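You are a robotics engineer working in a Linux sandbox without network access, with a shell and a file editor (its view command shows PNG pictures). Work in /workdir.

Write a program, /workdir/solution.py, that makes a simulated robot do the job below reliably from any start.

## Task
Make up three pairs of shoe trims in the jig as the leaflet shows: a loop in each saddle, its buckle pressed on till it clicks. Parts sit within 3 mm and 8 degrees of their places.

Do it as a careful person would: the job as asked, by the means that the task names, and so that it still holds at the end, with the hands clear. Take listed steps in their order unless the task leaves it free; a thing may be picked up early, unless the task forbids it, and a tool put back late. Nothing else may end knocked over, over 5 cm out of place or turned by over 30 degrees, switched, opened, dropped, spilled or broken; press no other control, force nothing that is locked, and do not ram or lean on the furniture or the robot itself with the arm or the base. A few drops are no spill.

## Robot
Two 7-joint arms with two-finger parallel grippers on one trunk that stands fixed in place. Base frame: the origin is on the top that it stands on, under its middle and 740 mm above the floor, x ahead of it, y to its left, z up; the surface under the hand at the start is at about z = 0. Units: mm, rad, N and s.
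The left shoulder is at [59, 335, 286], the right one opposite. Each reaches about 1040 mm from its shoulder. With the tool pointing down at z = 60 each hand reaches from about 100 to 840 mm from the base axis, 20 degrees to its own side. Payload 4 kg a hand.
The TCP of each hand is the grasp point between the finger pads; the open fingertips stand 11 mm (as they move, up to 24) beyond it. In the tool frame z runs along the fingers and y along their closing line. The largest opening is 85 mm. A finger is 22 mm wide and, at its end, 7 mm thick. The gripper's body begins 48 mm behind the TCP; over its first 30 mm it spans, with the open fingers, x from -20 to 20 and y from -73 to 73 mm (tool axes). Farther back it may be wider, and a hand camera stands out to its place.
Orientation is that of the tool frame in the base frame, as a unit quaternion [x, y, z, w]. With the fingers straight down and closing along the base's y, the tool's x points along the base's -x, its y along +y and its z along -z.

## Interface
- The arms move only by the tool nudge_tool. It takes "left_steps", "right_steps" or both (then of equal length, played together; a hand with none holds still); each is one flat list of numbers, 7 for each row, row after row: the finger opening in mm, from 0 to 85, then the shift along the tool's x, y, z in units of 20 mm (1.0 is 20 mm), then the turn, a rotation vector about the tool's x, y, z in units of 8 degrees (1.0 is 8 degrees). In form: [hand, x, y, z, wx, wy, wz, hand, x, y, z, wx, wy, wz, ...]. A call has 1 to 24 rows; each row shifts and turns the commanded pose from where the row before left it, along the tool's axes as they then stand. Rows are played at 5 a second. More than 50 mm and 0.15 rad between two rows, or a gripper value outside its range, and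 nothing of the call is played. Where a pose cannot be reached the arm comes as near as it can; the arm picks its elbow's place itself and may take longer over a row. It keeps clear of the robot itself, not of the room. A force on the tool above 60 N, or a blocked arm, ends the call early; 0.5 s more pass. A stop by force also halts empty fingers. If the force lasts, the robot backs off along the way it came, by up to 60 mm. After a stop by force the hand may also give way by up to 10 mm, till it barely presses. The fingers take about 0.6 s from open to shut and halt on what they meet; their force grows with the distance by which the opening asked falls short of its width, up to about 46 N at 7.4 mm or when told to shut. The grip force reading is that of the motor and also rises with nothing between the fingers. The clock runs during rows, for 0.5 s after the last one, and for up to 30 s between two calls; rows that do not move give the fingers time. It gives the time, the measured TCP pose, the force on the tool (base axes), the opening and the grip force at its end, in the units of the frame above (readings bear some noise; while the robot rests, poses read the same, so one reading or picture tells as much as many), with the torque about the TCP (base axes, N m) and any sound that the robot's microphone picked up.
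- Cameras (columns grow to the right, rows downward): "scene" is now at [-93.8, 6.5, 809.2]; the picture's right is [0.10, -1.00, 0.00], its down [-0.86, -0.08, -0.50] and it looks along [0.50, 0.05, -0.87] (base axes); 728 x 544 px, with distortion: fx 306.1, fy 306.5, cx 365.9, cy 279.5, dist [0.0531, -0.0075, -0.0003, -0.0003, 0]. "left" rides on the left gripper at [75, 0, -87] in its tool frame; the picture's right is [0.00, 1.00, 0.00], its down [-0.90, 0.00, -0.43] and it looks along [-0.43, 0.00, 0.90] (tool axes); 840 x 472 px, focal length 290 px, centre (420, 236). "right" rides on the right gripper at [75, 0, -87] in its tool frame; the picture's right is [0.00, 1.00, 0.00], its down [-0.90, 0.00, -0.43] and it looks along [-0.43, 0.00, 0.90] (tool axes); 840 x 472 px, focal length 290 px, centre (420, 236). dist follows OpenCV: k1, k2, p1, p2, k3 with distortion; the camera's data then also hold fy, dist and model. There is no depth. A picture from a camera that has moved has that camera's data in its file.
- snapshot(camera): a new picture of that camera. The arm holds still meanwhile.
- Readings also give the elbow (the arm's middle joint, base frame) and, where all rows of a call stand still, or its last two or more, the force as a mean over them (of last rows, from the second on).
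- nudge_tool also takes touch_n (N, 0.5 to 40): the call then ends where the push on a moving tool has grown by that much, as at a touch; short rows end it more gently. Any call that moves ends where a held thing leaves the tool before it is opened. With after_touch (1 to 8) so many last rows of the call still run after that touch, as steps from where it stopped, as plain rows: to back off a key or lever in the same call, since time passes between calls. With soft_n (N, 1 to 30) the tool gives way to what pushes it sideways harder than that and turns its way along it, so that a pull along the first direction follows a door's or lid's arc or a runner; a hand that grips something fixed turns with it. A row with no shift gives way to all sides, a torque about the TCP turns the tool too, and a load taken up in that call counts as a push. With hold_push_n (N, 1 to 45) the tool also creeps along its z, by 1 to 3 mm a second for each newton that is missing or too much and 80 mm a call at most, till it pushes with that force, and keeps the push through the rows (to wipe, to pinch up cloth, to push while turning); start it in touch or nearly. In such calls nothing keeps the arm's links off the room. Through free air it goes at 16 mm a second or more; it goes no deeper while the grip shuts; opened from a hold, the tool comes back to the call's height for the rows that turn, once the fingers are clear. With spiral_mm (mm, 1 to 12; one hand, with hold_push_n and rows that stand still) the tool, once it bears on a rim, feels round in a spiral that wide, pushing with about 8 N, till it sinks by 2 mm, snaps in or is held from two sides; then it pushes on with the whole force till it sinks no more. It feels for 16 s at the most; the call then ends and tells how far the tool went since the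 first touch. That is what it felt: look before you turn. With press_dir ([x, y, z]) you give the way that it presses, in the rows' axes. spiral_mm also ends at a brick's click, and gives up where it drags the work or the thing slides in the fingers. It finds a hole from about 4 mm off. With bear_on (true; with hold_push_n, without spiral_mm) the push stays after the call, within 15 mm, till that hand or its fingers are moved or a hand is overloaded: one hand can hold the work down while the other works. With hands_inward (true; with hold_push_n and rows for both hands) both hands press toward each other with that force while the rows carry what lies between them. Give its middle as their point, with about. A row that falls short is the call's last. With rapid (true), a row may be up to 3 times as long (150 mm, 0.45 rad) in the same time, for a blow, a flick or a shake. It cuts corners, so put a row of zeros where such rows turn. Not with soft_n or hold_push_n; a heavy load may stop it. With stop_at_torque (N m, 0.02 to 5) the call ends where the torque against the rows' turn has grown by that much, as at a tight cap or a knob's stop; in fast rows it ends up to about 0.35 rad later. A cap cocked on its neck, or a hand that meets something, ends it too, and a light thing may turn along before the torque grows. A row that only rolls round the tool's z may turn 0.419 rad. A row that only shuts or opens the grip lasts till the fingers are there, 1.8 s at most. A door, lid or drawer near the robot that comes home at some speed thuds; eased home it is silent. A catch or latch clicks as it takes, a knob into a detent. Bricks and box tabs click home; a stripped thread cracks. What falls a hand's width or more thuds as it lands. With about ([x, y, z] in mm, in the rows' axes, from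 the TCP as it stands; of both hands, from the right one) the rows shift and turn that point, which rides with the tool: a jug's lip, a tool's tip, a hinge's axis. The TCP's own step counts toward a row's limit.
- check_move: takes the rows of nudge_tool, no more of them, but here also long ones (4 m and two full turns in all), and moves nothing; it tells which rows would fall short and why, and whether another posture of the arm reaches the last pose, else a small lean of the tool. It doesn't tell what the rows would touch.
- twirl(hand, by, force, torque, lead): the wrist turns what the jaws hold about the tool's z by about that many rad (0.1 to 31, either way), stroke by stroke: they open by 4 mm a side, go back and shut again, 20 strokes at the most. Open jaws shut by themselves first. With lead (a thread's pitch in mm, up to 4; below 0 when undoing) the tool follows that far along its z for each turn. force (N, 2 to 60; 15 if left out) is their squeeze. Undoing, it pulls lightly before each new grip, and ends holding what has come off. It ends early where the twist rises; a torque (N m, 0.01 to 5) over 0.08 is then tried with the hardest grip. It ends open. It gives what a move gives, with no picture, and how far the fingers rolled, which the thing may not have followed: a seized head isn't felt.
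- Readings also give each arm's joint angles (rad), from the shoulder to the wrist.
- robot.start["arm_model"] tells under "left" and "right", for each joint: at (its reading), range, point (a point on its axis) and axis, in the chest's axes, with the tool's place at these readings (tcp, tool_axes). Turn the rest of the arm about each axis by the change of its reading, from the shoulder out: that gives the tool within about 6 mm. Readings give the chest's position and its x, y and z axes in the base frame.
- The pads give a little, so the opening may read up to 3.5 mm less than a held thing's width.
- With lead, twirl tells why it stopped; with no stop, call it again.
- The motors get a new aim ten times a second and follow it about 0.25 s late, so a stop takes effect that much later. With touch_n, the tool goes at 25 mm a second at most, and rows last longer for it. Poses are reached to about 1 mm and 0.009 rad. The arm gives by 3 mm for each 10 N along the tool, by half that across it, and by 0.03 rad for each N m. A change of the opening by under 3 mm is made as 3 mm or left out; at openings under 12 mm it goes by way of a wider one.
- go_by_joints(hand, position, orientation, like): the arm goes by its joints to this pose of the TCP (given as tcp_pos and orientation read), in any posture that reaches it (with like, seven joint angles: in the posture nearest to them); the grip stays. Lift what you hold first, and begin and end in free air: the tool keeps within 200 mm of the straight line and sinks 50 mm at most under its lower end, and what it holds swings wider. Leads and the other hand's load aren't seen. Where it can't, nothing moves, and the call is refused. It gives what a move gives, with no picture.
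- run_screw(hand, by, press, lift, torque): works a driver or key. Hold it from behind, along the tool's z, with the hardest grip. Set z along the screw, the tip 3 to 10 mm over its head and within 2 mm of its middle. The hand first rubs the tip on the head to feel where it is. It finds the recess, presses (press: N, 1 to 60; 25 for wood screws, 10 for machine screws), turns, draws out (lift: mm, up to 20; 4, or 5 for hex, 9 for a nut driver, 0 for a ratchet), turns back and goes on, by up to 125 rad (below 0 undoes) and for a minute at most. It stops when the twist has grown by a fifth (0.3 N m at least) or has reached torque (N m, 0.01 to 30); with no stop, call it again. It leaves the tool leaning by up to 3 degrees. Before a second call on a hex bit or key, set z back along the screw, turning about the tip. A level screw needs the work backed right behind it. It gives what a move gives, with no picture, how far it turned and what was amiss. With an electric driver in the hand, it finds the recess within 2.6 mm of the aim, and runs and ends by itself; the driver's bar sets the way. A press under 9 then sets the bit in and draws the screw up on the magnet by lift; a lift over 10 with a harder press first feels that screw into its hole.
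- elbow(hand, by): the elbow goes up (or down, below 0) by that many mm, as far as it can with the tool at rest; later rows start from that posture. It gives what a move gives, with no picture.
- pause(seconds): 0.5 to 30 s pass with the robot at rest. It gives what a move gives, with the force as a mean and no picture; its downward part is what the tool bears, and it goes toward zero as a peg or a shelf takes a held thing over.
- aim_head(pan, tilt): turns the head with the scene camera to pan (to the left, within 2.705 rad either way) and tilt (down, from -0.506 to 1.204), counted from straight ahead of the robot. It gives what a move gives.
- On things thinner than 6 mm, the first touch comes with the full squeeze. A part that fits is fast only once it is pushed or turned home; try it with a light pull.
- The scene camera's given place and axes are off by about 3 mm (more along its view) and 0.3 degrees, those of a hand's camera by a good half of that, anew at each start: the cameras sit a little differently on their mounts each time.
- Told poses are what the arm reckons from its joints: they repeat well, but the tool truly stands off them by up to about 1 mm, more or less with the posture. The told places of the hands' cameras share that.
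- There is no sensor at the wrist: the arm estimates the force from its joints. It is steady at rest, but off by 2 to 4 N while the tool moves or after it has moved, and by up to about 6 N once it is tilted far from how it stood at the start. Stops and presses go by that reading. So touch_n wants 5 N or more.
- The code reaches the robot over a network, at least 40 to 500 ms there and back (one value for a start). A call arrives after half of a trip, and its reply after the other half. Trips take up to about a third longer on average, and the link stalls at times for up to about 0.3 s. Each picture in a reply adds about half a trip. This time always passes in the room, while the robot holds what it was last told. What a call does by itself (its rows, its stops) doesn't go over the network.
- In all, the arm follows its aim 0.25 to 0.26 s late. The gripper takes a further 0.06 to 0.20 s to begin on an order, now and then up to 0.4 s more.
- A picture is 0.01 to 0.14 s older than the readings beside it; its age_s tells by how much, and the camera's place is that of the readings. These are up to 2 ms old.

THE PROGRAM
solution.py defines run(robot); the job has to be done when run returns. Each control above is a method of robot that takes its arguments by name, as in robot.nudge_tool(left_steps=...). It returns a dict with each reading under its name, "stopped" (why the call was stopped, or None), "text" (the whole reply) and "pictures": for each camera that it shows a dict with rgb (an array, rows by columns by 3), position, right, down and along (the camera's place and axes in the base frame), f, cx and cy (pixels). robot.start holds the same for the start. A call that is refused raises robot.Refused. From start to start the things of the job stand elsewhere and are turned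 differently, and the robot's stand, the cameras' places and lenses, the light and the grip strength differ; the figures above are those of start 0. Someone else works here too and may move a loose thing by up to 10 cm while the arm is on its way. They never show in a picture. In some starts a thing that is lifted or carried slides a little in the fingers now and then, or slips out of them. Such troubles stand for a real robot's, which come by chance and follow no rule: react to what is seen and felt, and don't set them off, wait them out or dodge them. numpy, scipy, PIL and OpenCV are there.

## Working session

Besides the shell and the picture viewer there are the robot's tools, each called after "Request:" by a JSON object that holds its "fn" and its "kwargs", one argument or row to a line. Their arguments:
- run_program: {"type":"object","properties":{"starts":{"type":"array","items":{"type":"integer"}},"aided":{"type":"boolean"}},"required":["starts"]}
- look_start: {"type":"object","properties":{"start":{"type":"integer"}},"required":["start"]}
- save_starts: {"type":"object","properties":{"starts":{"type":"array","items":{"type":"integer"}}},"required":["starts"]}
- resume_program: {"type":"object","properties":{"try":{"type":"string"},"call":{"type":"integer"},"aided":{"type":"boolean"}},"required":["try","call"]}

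Start 0 reads:
time: 0.0
left_tcp_pos: [428.4, 166.4, 317.9]
left_orientation: [0.0, 1.0, 0.0, 0.0]
left_ft_force: [0.0, 0.0, 0.0]
left_torque: [0.0, 0.0, 0.0]
left_grip_width: 85.3
left_grasp_force: 0.0
left_joint angles: [-0.227, 0.351, -0.897, 1.536, 0.276, 1.388, 2.45]
left_elbow: [194.0, 369.0, 683.0]
right_tcp_pos: [455.4, -296.3, 255.3]
right_orientation: [0.002, 1.0, 0.001, -0.001]
right_ft_force: [0.0, 0.0, 0.0]
right_torque: [0.0, 0.0, 0.0]
right_grip_width: 85.3
right_grasp_force: 0.0
right_joint angles: [-0.773, 0.744, -1.52, 1.696, 0.747, 1.445, 2.293]
right_elbow: [251.9, -534.0, 600.1]
chest position: [-0.1, 0.2, 285.9]
chest axes: [[1.0, -0.0002, 0.0], [0.0002, 1.0, 0.0], [0.0, 0.0, 1.0]]
head pan, tilt: [0.098, 1.049]
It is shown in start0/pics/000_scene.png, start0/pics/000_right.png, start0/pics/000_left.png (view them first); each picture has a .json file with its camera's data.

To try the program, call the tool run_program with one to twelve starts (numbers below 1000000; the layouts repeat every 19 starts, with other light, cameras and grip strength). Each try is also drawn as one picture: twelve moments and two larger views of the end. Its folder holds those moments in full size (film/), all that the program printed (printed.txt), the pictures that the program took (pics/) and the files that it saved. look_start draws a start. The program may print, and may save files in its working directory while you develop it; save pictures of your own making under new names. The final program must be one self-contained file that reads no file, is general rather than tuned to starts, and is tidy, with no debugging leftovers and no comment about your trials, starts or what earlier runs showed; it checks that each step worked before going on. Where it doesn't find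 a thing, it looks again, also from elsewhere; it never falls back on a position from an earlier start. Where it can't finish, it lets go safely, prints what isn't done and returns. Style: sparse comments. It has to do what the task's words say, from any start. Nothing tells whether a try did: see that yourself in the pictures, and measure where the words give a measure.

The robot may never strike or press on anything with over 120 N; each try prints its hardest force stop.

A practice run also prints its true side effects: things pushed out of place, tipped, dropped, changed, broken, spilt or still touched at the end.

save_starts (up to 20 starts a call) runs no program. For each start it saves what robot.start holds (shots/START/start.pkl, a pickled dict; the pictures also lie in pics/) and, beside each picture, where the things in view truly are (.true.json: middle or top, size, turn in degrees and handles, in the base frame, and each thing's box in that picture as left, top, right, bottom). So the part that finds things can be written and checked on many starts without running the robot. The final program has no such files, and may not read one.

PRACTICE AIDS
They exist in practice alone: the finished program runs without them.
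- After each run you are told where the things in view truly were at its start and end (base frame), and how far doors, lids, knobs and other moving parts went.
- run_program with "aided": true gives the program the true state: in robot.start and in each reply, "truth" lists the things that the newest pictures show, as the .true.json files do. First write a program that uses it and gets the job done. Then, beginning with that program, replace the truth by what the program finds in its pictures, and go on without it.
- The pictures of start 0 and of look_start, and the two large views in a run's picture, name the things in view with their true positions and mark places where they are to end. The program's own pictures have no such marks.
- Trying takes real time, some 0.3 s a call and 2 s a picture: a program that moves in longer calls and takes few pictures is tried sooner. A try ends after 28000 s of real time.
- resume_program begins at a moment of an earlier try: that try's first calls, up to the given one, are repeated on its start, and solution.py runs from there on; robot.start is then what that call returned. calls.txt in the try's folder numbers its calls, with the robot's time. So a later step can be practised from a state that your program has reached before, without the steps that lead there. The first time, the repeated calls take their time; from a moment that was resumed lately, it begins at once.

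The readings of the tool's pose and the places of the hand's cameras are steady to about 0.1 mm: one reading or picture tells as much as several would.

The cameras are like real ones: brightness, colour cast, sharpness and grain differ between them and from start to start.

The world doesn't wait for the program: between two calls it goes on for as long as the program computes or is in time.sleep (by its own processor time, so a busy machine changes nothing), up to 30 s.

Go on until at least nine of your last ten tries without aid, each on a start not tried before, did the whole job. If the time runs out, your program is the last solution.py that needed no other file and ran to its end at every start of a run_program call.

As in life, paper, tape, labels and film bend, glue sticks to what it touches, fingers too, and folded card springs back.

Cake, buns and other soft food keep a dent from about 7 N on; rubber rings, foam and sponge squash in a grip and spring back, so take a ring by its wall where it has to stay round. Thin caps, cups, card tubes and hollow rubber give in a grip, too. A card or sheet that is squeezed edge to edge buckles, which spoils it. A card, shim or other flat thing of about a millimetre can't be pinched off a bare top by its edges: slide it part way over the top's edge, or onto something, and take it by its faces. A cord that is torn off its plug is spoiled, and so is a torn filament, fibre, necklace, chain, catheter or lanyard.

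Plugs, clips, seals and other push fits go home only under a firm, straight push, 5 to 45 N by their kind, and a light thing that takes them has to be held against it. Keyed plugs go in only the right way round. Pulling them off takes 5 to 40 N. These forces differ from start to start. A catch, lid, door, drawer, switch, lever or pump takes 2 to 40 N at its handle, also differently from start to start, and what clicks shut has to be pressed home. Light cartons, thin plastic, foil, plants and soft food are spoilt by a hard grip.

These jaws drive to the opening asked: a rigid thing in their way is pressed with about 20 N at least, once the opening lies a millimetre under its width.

```bash
cd /workdir; ls -laR . | head -50; for f in start0/pics/*.json; do echo $f; cat $f; echo; done; nproc; free -g
```

```text
.:
total 16
drwxr-xr-x  4 agent agent 4096 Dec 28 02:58 .
drwxr-xr-x 22 root  root  4096 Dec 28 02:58 ..
drwxr-xr-x  2 agent agent 4096 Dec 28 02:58 pics
drwxr-xr-x  3 agent agent 4096 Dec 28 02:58 start0

./pics:
total 8
drwxr-xr-x 2 agent agent 4096 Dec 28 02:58 .
drwxr-xr-x 4 agent agent 4096 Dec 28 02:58 ..

./start0:
total 12
drwxr-xr-x 3 agent agent 4096 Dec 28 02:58 .
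drwxr-xr-x 4 agent agent 4096 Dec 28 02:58 ..
drwxr-xr-x 2 agent agent 4096 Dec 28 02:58 pics

./start0/pics:
total 1688
drwxr-xr-x 2 agent agent   4096 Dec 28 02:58 .
drwxr-xr-x 3 agent agent   4096 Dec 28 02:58 ..
-rw-r--r-- 1 agent agent    194 Jan  1  1970 000_left.json
-rw-r--r-- 1 agent agent 611603 Jan  1  1970 000_left.png
-rw-r--r-- 1 agent agent    193 Jan  1  1970 000_right.json
-rw-r--r-- 1 agent agent 491504 Jan  1  1970 000_right.png
-rw-r--r-- 1 agent agent    272 Jan  1  1970 000_scene.json
-rw-r--r-- 1 agent agent 598937 Jan  1  1970 000_scene.png
start0/pics/000_left.json
{"position": [354.1, 166.8, 405.6], "right": [0.0008, 1.0, -0.0003], "down": [0.9031, -0.0006, 0.4295], "along": [0.4295, -0.0006, -0.9031], "f": 289.6, "cx": 420.0, "cy": 236.0, "age_s": 0.099}
start0/pics/000_right.json
{"position": [379.3, -296.5, 342.7], "right": [0.0039, 1.0, 0.0024], "down": [0.9035, -0.0045, 0.4286], "along": [0.4286, 0.0005, -0.9035], "f": 289.6, "cx": 420.0, "cy": 236.0, "age_s": 0.072}
start0/pics/000_scene.json
{"position": [-93.8, 6.5, 809.2], "right": [0.098, -0.9952, 0.0], "down": [-0.8626, -0.0849, -0.4987], "along": [0.4963, 0.0489, -0.8668], "f": 306.1, "cx": 365.9, "cy": 279.5, "fy": 306.5, "dist": [0.0531, -0.0075, -0.0003, -0.0003, 0], "model": "radial", "age_s": 0.084}
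2
               total        used        free      shared  buff/cache   available
Mem:               3           0           3           0           0           3
Swap:              0           0           0
```

View /workdir/start0/pics/000_scene.png

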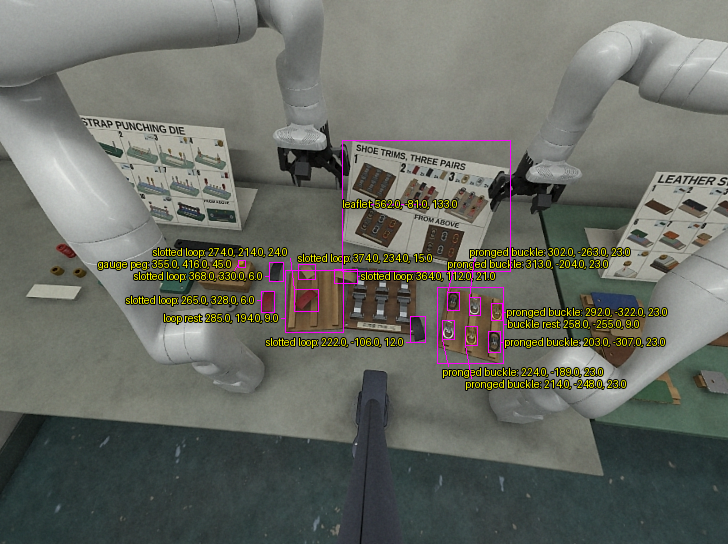

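View /workdir/start0/pics/000_right.png

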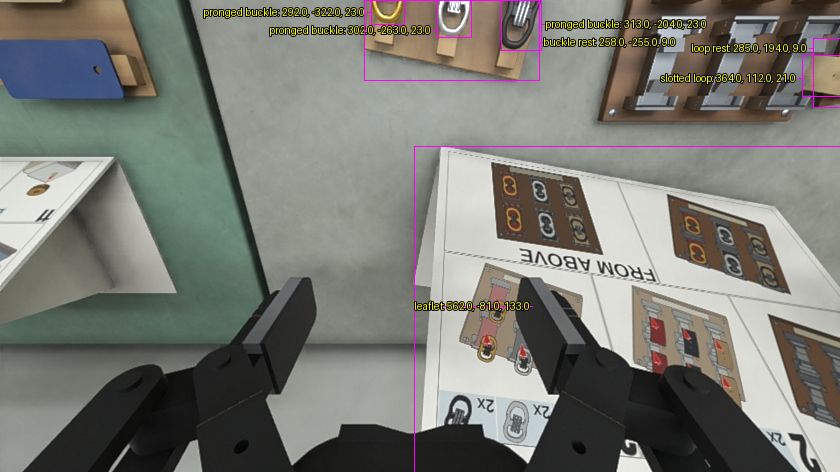

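View /workdir/start0/pics/000_left.png

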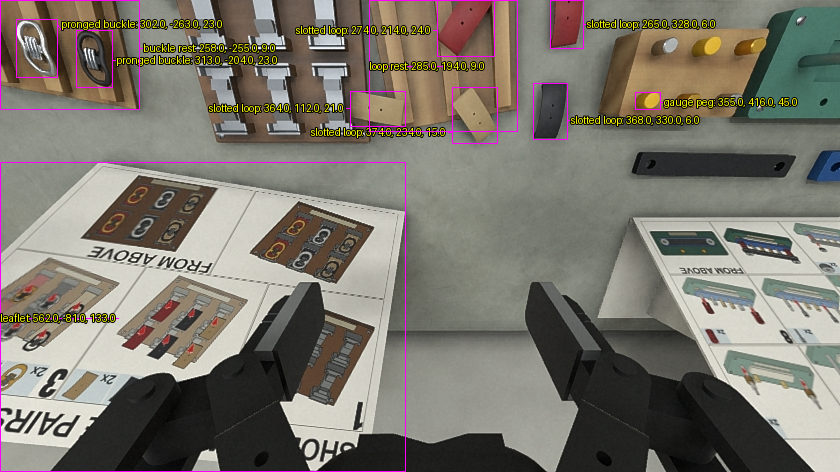

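Request:
{"fn": "save_starts", "kwargs": {
  "starts": [0,1,2,3,4,5,6,7,8,9,10,11,12,13,14,15,16,17,18]
}}

```text
shots/0: start.pkl, pics/000_scene.true.json, pics/000_right.true.json, pics/000_left.true.json
shots/1: start.pkl, pics/000_scene.true.json, pics/000_right.true.json, pics/000_left.true.json
shots/2: start.pkl, pics/000_scene.true.json, pics/000_right.true.json, pics/000_left.true.json
shots/3: start.pkl, pics/000_scene.true.json, pics/000_right.true.json, pics/000_left.true.json
shots/4: start.pkl, pics/000_scene.true.json, pics/000_right.true.json, pics/000_left.true.json
shots/5: start.pkl, pics/000_scene.true.json, pics/000_right.true.json, pics/000_left.true.json
shots/6: start.pkl, pics/000_scene.true.json, pics/000_right.true.json, pics/000_left.true.json
shots/7: start.pkl, pics/000_scene.true.json, pics/000_right.true.json, pics/000_left.true.json
shots/8: start.pkl, pics/000_scene.true.json, pics/000_right.true.json, pics/000_left.true.json
shots/9: start.pkl, pics/000_scene.true.json, pics/000_right.true.json, pics/000_left.true.json
shots/10: start.pkl, pics/000_scene.true.json, pics/000_right.true.json, pics/000_left.true.json
shots/11: start.pkl, pics/000_scene.true.json, pics/000_right.true.json, pics/000_left.true.json
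shots/12: start.pkl, pics/000_scene.true.json, pics/000_right.true.json, pics/000_left.true.json
shots/13: start.pkl, pics/000_scene.true.json, pics/000_right.true.json, pics/000_left.true.json
shots/14: start.pkl, pics/000_scene.true.json, pics/000_right.true.json, pics/000_left.true.json
shots/15: start.pkl, pics/000_scene.true.json, pics/000_right.true.json, pics/000_left.true.json
shots/16: start.pkl, pics/000_scene.true.json, pics/000_right.true.json, pics/000_left.true.json
shots/17: start.pkl, pics/000_scene.true.json, pics/000_right.true.json, pics/000_left.true.json
shots/18: start.pkl, pics/000_scene.true.json, pics/000_right.true.json, pics/000_left.true.json
```

```bash
cd /workdir; ls -R shots/0; cat shots/0/pics/000_scene.true.json; echo; python3 -c "
import pickle
s=pickle.load(open('shots/0/start.pkl','rb'))
for k,v in s.items():
    if k=='pictures':
        for c,p in v.items(): print(c,{a:(b if a!='rgb' else b.shape) for a,b in p.items()})
    else: print(k,':',v)
"; python3 -c "import cv2,scipy,numpy,sys;print(cv2.__version__,scipy.__version__,numpy.__version__,sys.version)"; pip list 2>/dev/null
```

```text
shots/0:
pics
start.pkl

shots/0/pics:
000_left.json
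000_left.png
000_left.true.json
000_right.json
000_right.png
000_right.true.json
000_scene.json
000_scene.png
000_scene.true.json
{"time_s": 0.0, "things": [{"name": "slotted loop", "centre": [364.0, 112.0, 21.0], "size": [66.0, 29.0, 12.0], "yaw": -100.0, "tilt": 6, "foot_top_z": [12.0, 30.0], "box": [334, 269, 357, 283]}, {"name": "slotted loop", "centre": [374.0, 234.0, 15.0], "size": [66.0, 29.0, 12.0], "yaw": -141.0, "tilt": 17, "foot_top_z": [-1.0, 31.0], "box": [298, 264, 315, 279]}, {"name": "slotted loop", "centre": [222.0, -106.0, 12.0], "size": [66.0, 29.0, 12.0], "yaw": 19.0, "tilt": 11, "foot_top_z": [-1.0, 25.0], "box": [410, 316, 425, 342]}, {"name": "slotted loop", "centre": [368.0, 330.0, 6.0], "size": [66.0, 29.0, 12.0], "yaw": 0.0, "tilt": 0, "foot_top_z": [0.0, 12.0], "box": [269, 262, 283, 281]}, {"name": "slotted loop", "centre": [274.0, 214.0, 24.0], "size": [66.0, 29.0, 12.0], "yaw": 145.0, "tilt": 0, "foot_top_z": [18.0, 30.0], "box": [294, 289, 318, 311]}, {"name": "slotted loop", "centre": [265.0, 328.0, 6.0], "size": [66.0, 29.0, 12.0], "yaw": -172.0, "tilt": 0, "foot_top_z": [0.0, 12.0], "box": [261, 291, 274, 312]}, {"name": "pronged buckle", "centre": [203.0, -307.0, 23.0], "size": [56.0, 29.0, 9.0], "yaw": -12.0, "tilt": 0, "foot_top_z": [18.0, 27.0], "box": [488, 331, 500, 352]}, {"name": "pronged buckle", "centre": [313.0, -204.0, 23.0], "size": [56.0, 29.0, 9.0], "yaw": -11.0, "tilt": 0, "foot_top_z": [18.0, 27.0], "box": [447, 292, 459, 310]}, {"name": "pronged buckle", "centre": [224.0, -189.0, 23.0], "size": [56.0, 29.0, 9.0], "yaw": -10.0, "tilt": 0, "foot_top_z": [18.0, 27.0], "box": [442, 320, 454, 339]}, {"name": "pronged buckle", "centre": [302.0, -263.0, 23.0], "size": [56.0, 29.0, 9.0], "yaw": -9.0, "tilt": 0, "foot_top_z": [18.0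, 27.0], "box": [469, 297, 480, 315]}, {"name": "pronged buckle", "centre": [214.0, -248.0, 23.0], "size": [56.0, 29.0, 9.0], "yaw": -8.0, "tilt": 0, "foot_top_z": [18.0, 27.0], "box": [465, 326, 477, 345]}, {"name": "pronged buckle", "centre": [292.0, -322.0, 23.0], "size": [56.0, 29.0, 9.0], "yaw": -7.0, "tilt": 0, "foot_top_z": [18.0, 27.0], "box": [491, 303, 502, 320]}, {"name": "leaflet", "centre": [562.0, -81.0, 133.0], "size": [420.0, 193.0, 265.0], "yaw": -100.0, "tilt": 0, "foot_top_z": [0.0, 265.0], "box": [342, 140, 510, 271]}, {"name": "buckle rest", "centre": [258.0, -255.0, 9.0], "size": [160.0, 190.0, 18.0], "yaw": -100.0, "tilt": 0, "foot_top_z": [0.0, 18.0], "box": [437, 287, 503, 363]}, {"name": "loop rest", "centre": [285.0, 194.0, 9.0], "size": [160.0, 190.0, 18.0], "yaw": -81.0, "tilt": 0, "foot_top_z": [0.0, 18.0], "box": [285, 270, 343, 332]}, {"name": "gauge peg", "centre": [355.0, 416.0, 45.0], "size": [16.0, 16.0, 30.0], "yaw": -90.0, "tilt": 0, "foot_top_z": [30.0, 60.0], "box": [238, 260, 245, 267]}]}
stopped : None
text : time: 0.0
left_tcp_pos: [428.4, 166.4, 317.9]
left_orientation: [0.0, 1.0, 0.0, 0.0]
left_ft_force: [0.0, 0.0, 0.0]
left_torque: [0.0, 0.0, 0.0]
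left_grip_width: 85.3
left_grasp_force: 0.0
left_joint angles: [-0.227, 0.351, -0.897, 1.536, 0.276, 1.388, 2.45]
left_elbow: [194.0, 369.0, 683.0]
right_tcp_pos: [455.4, -296.3, 255.3]
right_orientation: [0.002, 1.0, 0.001, -0.001]
right_ft_force: [0.0, 0.0, 0.0]
right_torque: [0.0, 0.0, 0.0]
right_grip_width: 85.3
right_grasp_force: 0.0
right_joint angles: [-0.773, 0.744, -1.52, 1.696, 0.747, 1.445, 2.293]
right_elbow: [251.9, -534.0, 600.1]
chest position: [-0.1, 0.2, 285.9]
chest axes: [[1.0, -0.0002, 0.0], [0.0002, 1.0, 0.0], [0.0, 0.0, 1.0]]
head pan, tilt: [0.098, 1.049]
time : 0.0
left_tcp_pos : [428.4, 166.4, 317.9]
left_orientation : [0.0, 1.0, 0.0, 0.0]
left_ft_force : [0.0, 0.0, 0.0]
left_torque : [0.0, 0.0, 0.0]
left_grip_width : 85.3
left_grasp_force : 0.0
left_joint angles : [-0.227, 0.351, -0.897, 1.536, 0.276, 1.388, 2.45]
left_elbow : [194.0, 369.0, 683.0]
right_tcp_pos : [455.4, -296.3, 255.3]
right_orientation : [0.002, 1.0, 0.001, -0.001]
right_ft_force : [0.0, 0.0, 0.0]
right_torque : [0.0, 0.0, 0.0]
right_grip_width : 85.3
right_grasp_force : 0.0
right_joint angles : [-0.773, 0.744, -1.52, 1.696, 0.747, 1.445, 2.293]
right_elbow : [251.9, -534.0, 600.1]
chest position : [-0.1, 0.2, 285.9]
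chest axes : [[1.0, -0.0002, 0.0], [0.0002, 1.0, 0.0], [0.0, 0.0, 1.0]]
head pan, tilt : [0.098, 1.049]
scene {'position': array([-93.8,   6.5, 809.2]), 'right': array([ 0.098 , -0.9952,  0.    ]), 'down': array([-0.8626, -0.0849, -0.4987]), 'along': array([ 0.4963,  0.0489, -0.8668]), 'f': 306.1, 'cx': 365.9, 'cy': 279.5, 'fy': 306.5, 'dist': array([ 0.0531, -0.0075, -0.0003, -0.0003,  0.    ]), 'model': 'radial', 'age_s': 0.084, 'rgb': (544, 728, 3)}
right {'position': array([ 379.3, -296.5,  342.7]), 'right': array([0.0039, 1.    , 0.0024]), 'down': array([ 0.9035, -0.0045,  0.4286]), 'along': array([ 4.286e-01,  5.000e-04, -9.035e-01]), 'f': 289.6, 'cx': 420.0, 'cy': 236.0, 'age_s': 0.072, 'rgb': (472, 840, 3)}
left {'position': array([354.1, 166.8, 405.6]), 'right': array([ 8.e-04,  1.e+00, -3.e-04]), 'down': array([ 9.031e-01, -6.000e-04,  4.295e-01]), 'along': array([ 4.295e-01, -6.000e-04, -9.031e-01]), 'f': 289.6, 'cx': 420.0, 'cy': 236.0, 'age_s': 0.099, 'rgb': (472, 840, 3)}
arm_model : {'left': {'at': [-0.22707, 0.34994, -0.89762, 1.53659, 0.27506, 1.38841, 2.45114], 'range': [[-3.05433, 3.05433], [-2.19911, 2.19911], [-3.05433, 3.05433], [0.03491, 2.53073], [-3.05433, 3.05433], [-2.04204, 2.04204], [-3.05433, 3.05433]], 'point': [[60.0, 330.0, -128.3], [58.8, 335.2, 0.0], [127.6, 357.7, 197.7], [194.3, 369.0, 397.0], [348.5, 233.4, 360.9], [428.7, 166.9, 341.6], [428.5, 166.6, 174.2]], 'axis': [[0.0, 0.0, -1.0], [-0.2251, 0.9743, 0.0], [0.3341, 0.0772, 0.9394], [0.5752, 0.7728, -0.2681], [0.7577, -0.6269, -0.1815], [0.6373, 0.7706, -0.001], [-0.0007, -0.0007, -1.0]], 'slides': [False, False, False, False, False, False, False], 'tcp': [428.4, 166.5, 32.1], 'tool_axes': [[-1.0, 0.0005, 0.0007], [0.0005, 1.0, -0.0007], [-0.0007, -0.0007, -1.0]]}, 'right': {'at':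 [-0.77405, 0.74299, -1.52036, 1.69559, 0.74665, 1.44443, 2.29389], 'range': [[-3.05433, 3.05433], [-2.19911, 2.19911], [-3.05433, 3.05433], [0.03491, 2.53073], [-3.05433, 3.05433], [-2.04204, 2.04204], [-3.05433, 3.05433]], 'point': [[60.0, -330.0, -128.3], [56.2, -333.8, 0.0], [153.6, -437.9, 155.0], [252.2, -533.9, 314.2], [386.4, -375.8, 292.3], [456.1, -297.1, 279.0], [455.7, -296.6, 111.6]], 'axis': [[0.0, 0.0, 1.0], [0.699, 0.7151, 0.0], [-0.4838, 0.4729, -0.7364], [-0.4907, 0.5502, 0.6757], [-0.6589, -0.7417, 0.1256], [-0.7474, 0.6644, 0.0026], [0.0016, -0.0021, 1.0]], 'slides': [False, False, False, False, False, False, False], 'tcp': [455.5, -296.3, -30.5], 'tool_axes': [[-1.0, 0.0035, 0.0016], [0.0035, 1.0, 0.0021], [-0.0016, 0.0021, -1.0]]}}
4.12.0 1.16.1 2.3.5 3.13.15 (main, Aug  5 2026, 12:25:43) [GCC 15.3.0]
```

```bash
cd /workdir; cat > /tmp/m.py <<'E'
import pickle,json,numpy as np
from PIL import Image
for i in range(19):
    s=pickle.load(open(f'shots/{i}/start.pkl','rb'))
    print('---',i,s['left_tcp_pos'],s['right_tcp_pos'],s['head pan, tilt'],s['chest position'],s['pictures']['scene']['position'],s['pictures']['scene']['f'],s['pictures']['left']['f'],s['pictures']['left']['rgb'].shape)
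    seen=set()
    for c in ['scene','left','right']:
        t=json.load(open(f'shots/{i}/pics/000_{c}.true.json'))
        for th in t['things']:
            k=(th['name'],tuple(th['centre']))
            if k in seen: continue
            seen.add(k)
            print('  ',th['name'],th['centre'],th['size'],th['yaw'],th['tilt'],th['foot_top_z'],{a:b for a,b in th.items() if a not in('name','centre','size','yaw','tilt','foot_top_z','box')} or '')
E
python3 /tmp/m.py > /tmp/all.txt; head -110 /tmp/all.txt; grep -- '---' /tmp/all.txt
```

```text
--- 0 [428.4, 166.4, 317.9] [455.4, -296.3, 255.3] [0.098, 1.049] [-0.1, 0.2, 285.9] [-93.8   6.5 809.2] 306.1 289.6 (472, 840, 3)
   slotted loop [364.0, 112.0, 21.0] [66.0, 29.0, 12.0] -100.0 6 [12.0, 30.0] 
   slotted loop [374.0, 234.0, 15.0] [66.0, 29.0, 12.0] -141.0 17 [-1.0, 31.0] 
   slotted loop [222.0, -106.0, 12.0] [66.0, 29.0, 12.0] 19.0 11 [-1.0, 25.0] 
   slotted loop [368.0, 330.0, 6.0] [66.0, 29.0, 12.0] 0.0 0 [0.0, 12.0] 
   slotted loop [274.0, 214.0, 24.0] [66.0, 29.0, 12.0] 145.0 0 [18.0, 30.0] 
   slotted loop [265.0, 328.0, 6.0] [66.0, 29.0, 12.0] -172.0 0 [0.0, 12.0] 
   pronged buckle [203.0, -307.0, 23.0] [56.0, 29.0, 9.0] -12.0 0 [18.0, 27.0] 
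   pronged buckle [313.0, -204.0, 23.0] [56.0, 29.0, 9.0] -11.0 0 [18.0, 27.0] 
   pronged buckle [224.0, -189.0, 23.0] [56.0, 29.0, 9.0] -10.0 0 [18.0, 27.0] 
   pronged buckle [302.0, -263.0, 23.0] [56.0, 29.0, 9.0] -9.0 0 [18.0, 27.0] 
   pronged buckle [214.0, -248.0, 23.0] [56.0, 29.0, 9.0] -8.0 0 [18.0, 27.0] 
   pronged buckle [292.0, -322.0, 23.0] [56.0, 29.0, 9.0] -7.0 0 [18.0, 27.0] 
   leaflet [562.0, -81.0, 133.0] [420.0, 193.0, 265.0] -100.0 0 [0.0, 265.0] 
   buckle rest [258.0, -255.0, 9.0] [160.0, 190.0, 18.0] -100.0 0 [0.0, 18.0] 
   loop rest [285.0, 194.0, 9.0] [160.0, 190.0, 18.0] -81.0 0 [0.0, 18.0] 
   gauge peg [355.0, 416.0, 45.0] [16.0, 16.0, 30.0] -90.0 0 [30.0, 60.0] 
--- 1 [521.9, 417.1, 315.4] [375.9, -19.4, 324.4] [0.48, 0.974] [-0.0, 0.0, 285.9] [-96.9  32.9 814.4] 275.3 289.6 (472, 840, 3)
   slotted loop [167.0, 132.0, 6.0] [66.0, 29.0, 12.0] 88.0 178 [-1.0, 13.0] 
   slotted loop [208.0, 238.0, 9.0] [66.0, 29.0, 12.0] 158.0 13 [0.0, 18.0] 
   slotted loop [353.0, 213.0, 12.0] [66.0, 29.0, 12.0] 179.0 153 [0.0, 25.0] 
   slotted loop [168.0, 397.0, 6.0] [66.0, 29.0, 12.0] -167.0 0 [0.0, 12.0] 
   slotted loop [443.0, 381.0, 6.0] [66.0, 29.0, 12.0] -35.0 0 [0.0, 12.0] 
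   slotted loop [206.0, 37.0, 18.0] [66.0, 29.0, 12.0] -92.0 0 [12.0, 24.0] 
   pronged buckle [157.0, -175.0, 23.0] [56.0, 29.0, 9.0] -3.0 0 [18.0, 27.0] 
   pronged buckle [249.0, -57.0, 23.0] [56.0, 29.0, 9.0] -2.0 0 [18.0, 27.0] 
   pronged buckle [160.0, -55.0, 23.0] [56.0, 29.0, 9.0] -1.0 0 [18.0, 27.0] 
   pronged buckle [248.0, -116.0, 23.0] [56.0, 29.0, 9.0] 0.0 0 [18.0, 27.0] 
   pronged buckle [158.0, -115.0, 23.0] [56.0, 29.0, 9.0] 1.0 0 [18.0, 27.0] 
   pronged buckle [247.0, -176.0, 23.0] [56.0, 29.0, 9.0] 2.0 0 [18.0, 27.0] 
   leaflet [529.0, 34.0, 133.0] [420.0, 193.0, 265.0] -91.0 0 [0.0, 265.0] 
   buckle rest [203.0, -116.0, 9.0] [160.0, 190.0, 18.0] -91.0 0 [0.0, 18.0] 
   punch stand [330.0, 560.0, 22.0] [132.0, 84.0, 44.0] -90.0 0 [0.0, 44.0] 
   loop rest [305.0, 320.0, 9.0] [160.0, 190.0, 18.0] -90.0 0 [0.0, 18.0] 
--- 2 [538.7, 71.1, 343.7] [540.1, -389.8, 268.1] [-0.12, 1.131] [-0.1, 0.0, 286.0] [-99.5  -7.2 804. ] 351.2 289.6 (472, 840, 3)
   slotted loop [236.0, 313.0, 6.0] [66.0, 29.0, 12.0] 64.0 0 [0.0, 12.0] 
   slotted loop [171.0, 153.0, 6.0] [66.0, 29.0, 12.0] -87.0 0 [0.0, 12.0] 
   slotted loop [238.0, 128.0, 24.0] [66.0, 29.0, 12.0] -92.0 0 [18.0, 30.0] 
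   slotted loop [436.0, 47.0, 6.0] [66.0, 29.0, 12.0] -63.0 0 [0.0, 12.0] 
   slotted loop [308.0, 288.0, 6.0] [66.0, 29.0, 12.0] 94.0 0 [0.0, 12.0] 
   slotted loop [368.0, 151.0, 24.0] [66.0, 29.0, 12.0] -18.0 0 [18.0, 30.0] 
   pronged buckle [253.0, -378.0, 23.0] [56.0, 29.0, 9.0] 29.0 0 [18.0, 27.0] 
   pronged buckle [268.0, -229.0, 23.0] [56.0, 29.0, 9.0] 30.0 0 [18.0, 27.0] 
   pronged buckle [191.0, -275.0, 23.0] [56.0, 29.0, 9.0] 31.0 0 [18.0, 27.0] 
   pronged buckle [299.0, -280.0, 23.0] [56.0, 29.0, 9.0] 32.0 0 [18.0, 27.0] 
   pronged buckle [222.0, -326.0, 23.0] [56.0, 29.0, 9.0] 33.0 0 [18.0, 27.0] 
   pronged buckle [330.0, -332.0, 23.0] [56.0, 29.0, 9.0] 34.0 0 [18.0, 27.0] 
   leaflet [603.0, -59.0, 133.0] [420.0, 193.0, 265.0] -85.0 0 [0.0, 265.0] 
   buckle rest [260.0, -303.0, 9.0] [160.0, 190.0, 18.0] -59.0 0 [0.0, 18.0] 
   loop rest [319.0, 159.0, 9.0] [160.0, 190.0, 18.0] -90.0 0 [0.0, 18.0] 
   leather swatch [357.0, -700.0, 19.0] [115.0, 50.0, 3.0] -90.0 0 [17.0, 20.0] 
--- 3 [411.5, 203.5, 303.8] [499.9, -213.2, 247.5] [0.269, 1.063] [-0.1, -0.1, 285.7] [-96.7  17.5 808.3] 339.5 289.6 (472, 840, 3)
   slotted loop [140.0, 267.0, 15.0] [66.0, 29.0, 12.0] -176.0 17 [-1.0, 31.0] 
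   slotted loop [369.0, 338.0, 9.0] [66.0, 29.0, 12.0] 137.0 6 [0.0, 18.0] 
   slotted loop [159.0, 153.0, 12.0] [66.0, 29.0, 12.0] -173.0 12 [-1.0, 25.0] 
   slotted loop [224.0, 185.0, 15.0] [66.0, 29.0, 12.0] -85.0 17 [-1.0, 31.0] 
   slotted loop [219.0, 387.0, 6.0] [66.0, 29.0, 12.0] 159.0 0 [0.0, 12.0] 
   slotted loop [312.0, 165.0, 15.0] [66.0, 29.0, 12.0] 79.0 6 [6.0, 24.0] 
   pronged buckle [222.0, -277.0, 23.0] [56.0, 29.0, 9.0] 10.0 0 [18.0, 27.0] 
   pronged buckle [286.0, -141.0, 23.0] [56.0, 29.0, 9.0] 11.0 0 [18.0, 27.0] 
   pronged buckle [198.0, -159.0, 23.0] [56.0, 29.0, 9.0] 12.0 0 [18.0, 27.0] 
   pronged buckle [298.0, -200.0, 23.0] [56.0, 29.0, 9.0] 13.0 0 [18.0, 27.0] 
   pronged buckle [210.0, -218.0, 23.0] [56.0, 29.0, 9.0] 14.0 0 [18.0, 27.0] 
   pronged buckle [310.0, -258.0, 23.0] [56.0, 29.0, 9.0] 15.0 0 [18.0, 27.0] 
   leaflet [509.0, 7.0, 133.0] [420.0, 193.0, 265.0] -93.0 0 [0.0, 265.0] 
   loop rest [255.0, 270.0, 9.0] [160.0, 190.0, 18.0] -90.0 0 [0.0, 18.0] 
   buckle rest [254.0, -209.0, 9.0] [160.0, 190.0, 18.0] -78.0 0 [0.0, 18.0] 
   gauge peg [305.0, 466.0, 45.0] [16.0, 16.0, 30.0] -90.0 0 [30.0, 60.0] 
--- 4 [373.9, 267.9, 321.6] [449.3, -97.6, 315.3] [0.044, 1.11] [-0.2, -0.0, 285.8] [-97.7   2.8 805.3] 298.3 289.6 (472, 840, 3)
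   slotted loop [406.0, 392.0, 15.0] [66.0, 29.0, 12.0] -165.0 17 [-1.0, 31.0] 
   slotted loop [174.0, 176.0, 12.0] [66.0, 29.0, 12.0] 35.0 12 [-1.0, 25.0] 
   slotted loop [168.0, -23.0, 6.0] [66.0, 29.0, 12.0] 15.0 0 [0.0, 12.0] 
   slotted loop [182.0, 315.0, 13.0] [66.0, 29.0, 12.0] 112.0 13 [0.0, 27.0] 
   slotted loop [224.0, 382.0, 16.0] [66.0, 29.0, 12.0] -168.0 11 [6.0, 26.0] 
   slotted loop [321.0, 404.0, 16.0] [66.0, 29.0, 12.0] -133.0 10 [4.0, 28.0] 
   pronged buckle [337.0, -216.0, 23.0] [56.0, 29.0, 9.0] 4.0 0 [18.0, 27.0] 
   pronged buckle [414.0, -88.0, 23.0] [56.0, 29.0, 9.0] 5.0 0 [18.0, 27.0] 
   pronged buckle [324.0, -97.0, 23.0] [56.0, 29.0, 9.0] 6.0 0 [18.0, 27.0] 
   pronged buckle [420.0, -147.0, 23.0] [56.0, 29.0, 9.0] 7.0 0 [18.0, 27.0] 
   pronged buckle [330.0, -157.0, 23.0] [56.0, 29.0, 9.0] 8.0 0 [18.0, 27.0] 
   pronged buckle [426.0, -207.0, 23.0] [56.0, 29.0, 9.0] 9.0 0 [18.0, 27.0] 
   buckle rest [375.0, -152.0, 9.0] [160.0, 190.0, 18.0] -84.0 0 [0.0, 18.0] 
   leaflet [594.0, 214.0, 133.0] [420.0, 193.0, 265.0] -91.0 0 [0.0, 265.0] 
   loop rest [291.0, 348.0, 9.0] [160.0, 190.0, 18.0] -106.0 0 [0.0, 18.0] 
   gauge peg [355.0, 516.0, 45.0] [16.0, 16.0, 30.0] -90.0 0 [30.0, 60.0] 
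--- 5 [541.0, 49.2, 306.4] [419.8, -466.0, 273.9] [-0.208, 1.147] [0.1, -0.1, 285.8] [-101.4  -12.3  803.1] 311.3 289.6 (472, 840, 3)
   slotted loop [137.0, -57.0, 12.0] [66.0, 29.0, 12.0] 138.0 12 [-1.0, 25.0] 
   slotted loop [146.0, 156.0, 6.0] [66.0, 29.0, 12.0] 72.0 0 [0.0, 12.0] 
   slotted loop [225.0, 233.0, 15.0] [66.0, 29.0, 12.0] -116.0 17 [-1.0, 31.0] 
   slotted loop [333.0, 290.0, 6.0] [66.0, 29.0, 12.0] 173.0 0 [0.0, 12.0] 
   slotted loop [141.0, 20.0, 12.0] [66.0, 29.0, 12.0] 3.0 12 [-1.0, 25.0] 
   slotted loop [253.0, 157.0, 24.0] [66.0, 29.0, 12.0] 170.0 0 [18.0, 30.0] 
   pronged buckle [185.0, -356.0, 23.0] [56.0, 29.0, 9.0] -6.0 0 [18.0, 27.0] 
   pronged buckle [284.0, -243.0, 23.0] [56.0, 29.0, 9.0] -5.0 0 [18.0, 27.0] 
   pronged buckle [194.0, -237.0, 23.0] [56.0, 29.0, 9.0] -4.0 0 [18.0, 27.0] 
   pronged buckle [280.0, -303.0, 23.0] [56.0, 29.0, 9.0] -3.0 0 [18.0, 27.0] 
   pronged buckle [190.0, -297.0, 23.0] [56.0, 29.0, 9.0] -2.0 0 [18.0, 27.0] 
   pronged buckle [275.0, -363.0, 23.0] [56.0, 29.0, 9.0] -1.0 0 [18.0, 27.0] 
   leaflet [534.0, -40.0, 133.0] [420.0, 193.0, 265.0] -80.0 0 [0.0, 265.0] 
   leather swatch [307.0, -700.0, 19.0] [115.0, 50.0, 3.0] -90.0 0 [17.0, 20.0] 
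   buckle rest [235.0, -300.0, 9.0] [160.0, 190.0, 18.0] -94.0 0 [0.0, 18.0] 
   leather swatch [229.0, -700.0, 19.0] [76.0, 50.0, 3.0] -90.0 0 [17.0, 20.0] 
--- 6 [448.1, 103.8, 315.3] [462.3, -285.4, 290.3] [-0.03, 1.148] [-0.0, 0.0, 285.8] [-100.3   -1.8  803. ] 363.6 289.6 (472, 840, 3)
   slotted loop [308.0, 314.0, 15.0] [66.0, 29.0, 12.0] -95.0 17 [-1.0, 31.0] 
   slotted loop [391.0, 305.0, 6.0] [66.0, 29.0, 12.0] -141.0 0 [0.0, 12.0] 
   slotted loop [425.0, -87.0, 12.0] [66.0, 29.0, 12.0] 35.0 12 [-1.0, 25.0] 
   slotted loop [197.0, -16.0, 12.0] [66.0, 29.0, 12.0] -60.0 12 [-1.0, 25.0] 
   slotted loop [268.0, 147.0, 15.0] [66.0, 29.0, 12.0] -131.0 18 [-1.0, 31.0] 
   slotted loop [428.0, 39.0, 6.0] [66.0, 29.0, 12.0] -85.0 0 [0.0, 12.0] 
   pronged buckle [219.0, -303.0, 23.0] [56.0, 29.0, 9.0] -18.0 0 [18.0, 27.0] 
--- 0 [428.4, 166.4, 317.9] [455.4, -296.3, 255.3] [0.098, 1.049] [-0.1, 0.2, 285.9] [-93.8   6.5 809.2] 306.1 289.6 (472, 840, 3)
--- 1 [521.9, 417.1, 315.4] [375.9, -19.4, 324.4] [0.48, 0.974] [-0.0, 0.0, 285.9] [-96.9  32.9 814.4] 275.3 289.6 (472, 840, 3)
--- 2 [538.7, 71.1, 343.7] [540.1, -389.8, 268.1] [-0.12, 1.131] [-0.1, 0.0, 286.0] [-99.5  -7.2 804. ] 351.2 289.6 (472, 840, 3)
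--- 3 [411.5, 203.5, 303.8] [499.9, -213.2, 247.5] [0.269, 1.063] [-0.1, -0.1, 285.7] [-96.7  17.5 808.3] 339.5 289.6 (472, 840, 3)
--- 4 [373.9, 267.9, 321.6] [449.3, -97.6, 315.3] [0.044, 1.11] [-0.2, -0.0, 285.8] [-97.7   2.8 805.3] 298.3 289.6 (472, 840, 3)
--- 5 [541.0, 49.2, 306.4] [419.8, -466.0, 273.9] [-0.208, 1.147] [0.1, -0.1, 285.8] [-101.4  -12.3  803.1] 311.3 289.6 (472, 840, 3)
--- 6 [448.1, 103.8, 315.3] [462.3, -285.4, 290.3] [-0.03, 1.148] [-0.0, 0.0, 285.8] [-100.3   -1.8  803. ] 363.6 289.6 (472, 840, 3)
--- 7 [450.1, 92.1, 272.9] [510.3, -298.1, 295.8] [0.394, 0.986] [0.0, 0.1, 285.8] [-94.9  27.2 813.6] 276.0 289.6 (472, 840, 3)
--- 8 [453.9, 299.1, 287.4] [432.8, -156.1, 339.0] [0.33, 1.072] [-0.1, -0.1, 285.8] [-98.5  21.1 807.7] 275.6 289.6 (472, 840, 3)
--- 9 [377.4, 262.8, 344.9] [449.9, -93.3, 288.0] [0.131, 1.201] [0.0, 0.2, 285.8] [-104.6    7.2  800. ] 299.0 289.6 (472, 840, 3)
--- 10 [421.6, 183.7, 259.2] [405.6, -217.4, 350.4] [0.065, 1.201] [-0.1, 0.0, 285.8] [-104.2    3.6  800. ] 377.4 289.6 (472, 840, 3)
--- 11 [432.8, 155.4, 277.5] [458.9, -291.8, 279.3] [0.36, 1.201] [0.1, -0.1, 285.8] [-107.7   19.7  799.9] 353.8 289.6 (472, 840, 3)
--- 12 [375.8, 19.8, 276.4] [440.0, -320.0, 279.6] [-0.237, 1.197] [-0.0, -0.1, 285.7] [-105.5  -13.2  800.1] 376.6 289.6 (472, 840, 3)
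--- 13 [542.5, -20.5, 297.5] [67.4, -805.4, 270.2] [-0.812, 1.201] [0.1, -0.2, 285.6] [-121.6  -40.5  799.9] 285.5 289.6 (472, 840, 3)
--- 14 [404.6, 219.4, 345.4] [437.1, -143.2, 293.6] [0.047, 1.112] [0.0, -0.0, 285.8] [-97.9   3.  805.1] 287.7 289.6 (472, 840, 3)
--- 15 [486.0, 244.4, 256.1] [437.3, -141.8, 250.3] [0.131, 1.098] [0.2, 0.0, 285.9] [-97.4   8.2 806. ] 284.1 289.6 (472, 840, 3)
--- 16 [513.1, 367.8, 258.8] [372.9, -50.2, 293.0] [0.129, 1.089] [-0.0, 0.1, 285.9] [-96.7   8.2 806.6] 290.2 289.6 (472, 840, 3)
--- 17 [457.4, 44.9, 270.8] [451.9, -302.2, 305.7] [0.168, 1.066] [-0.1, -0.0, 285.7] [-95.6  10.9 808.1] 331.7 289.6 (472, 840, 3)
--- 18 [380.1, 258.5, 353.4] [443.0, -123.9, 309.7] [0.347, 1.201] [0.0, 0.0, 285.8] [-107.4   19.1  800. ] 292.6 289.6 (472, 840, 3)
```

```bash
cd /workdir; mkdir -p v; cat > /tmp/m2.py <<'E'
import pickle,json,numpy as np
from PIL import Image
for g in range(4):
    W=Image.new('RGB',(728*3,544*2))
    for k in range(6):
        i=g*6+k
        if i>18: break
        s=pickle.load(open(f'shots/{i}/start.pkl','rb'))
        W.paste(Image.fromarray(s['pictures']['scene']['rgb']),(k%3*728,k//3*544))
    W.save(f'v/scenes{g}.png')
E
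python3 /tmp/m2.py
```

```text
(no output)
```

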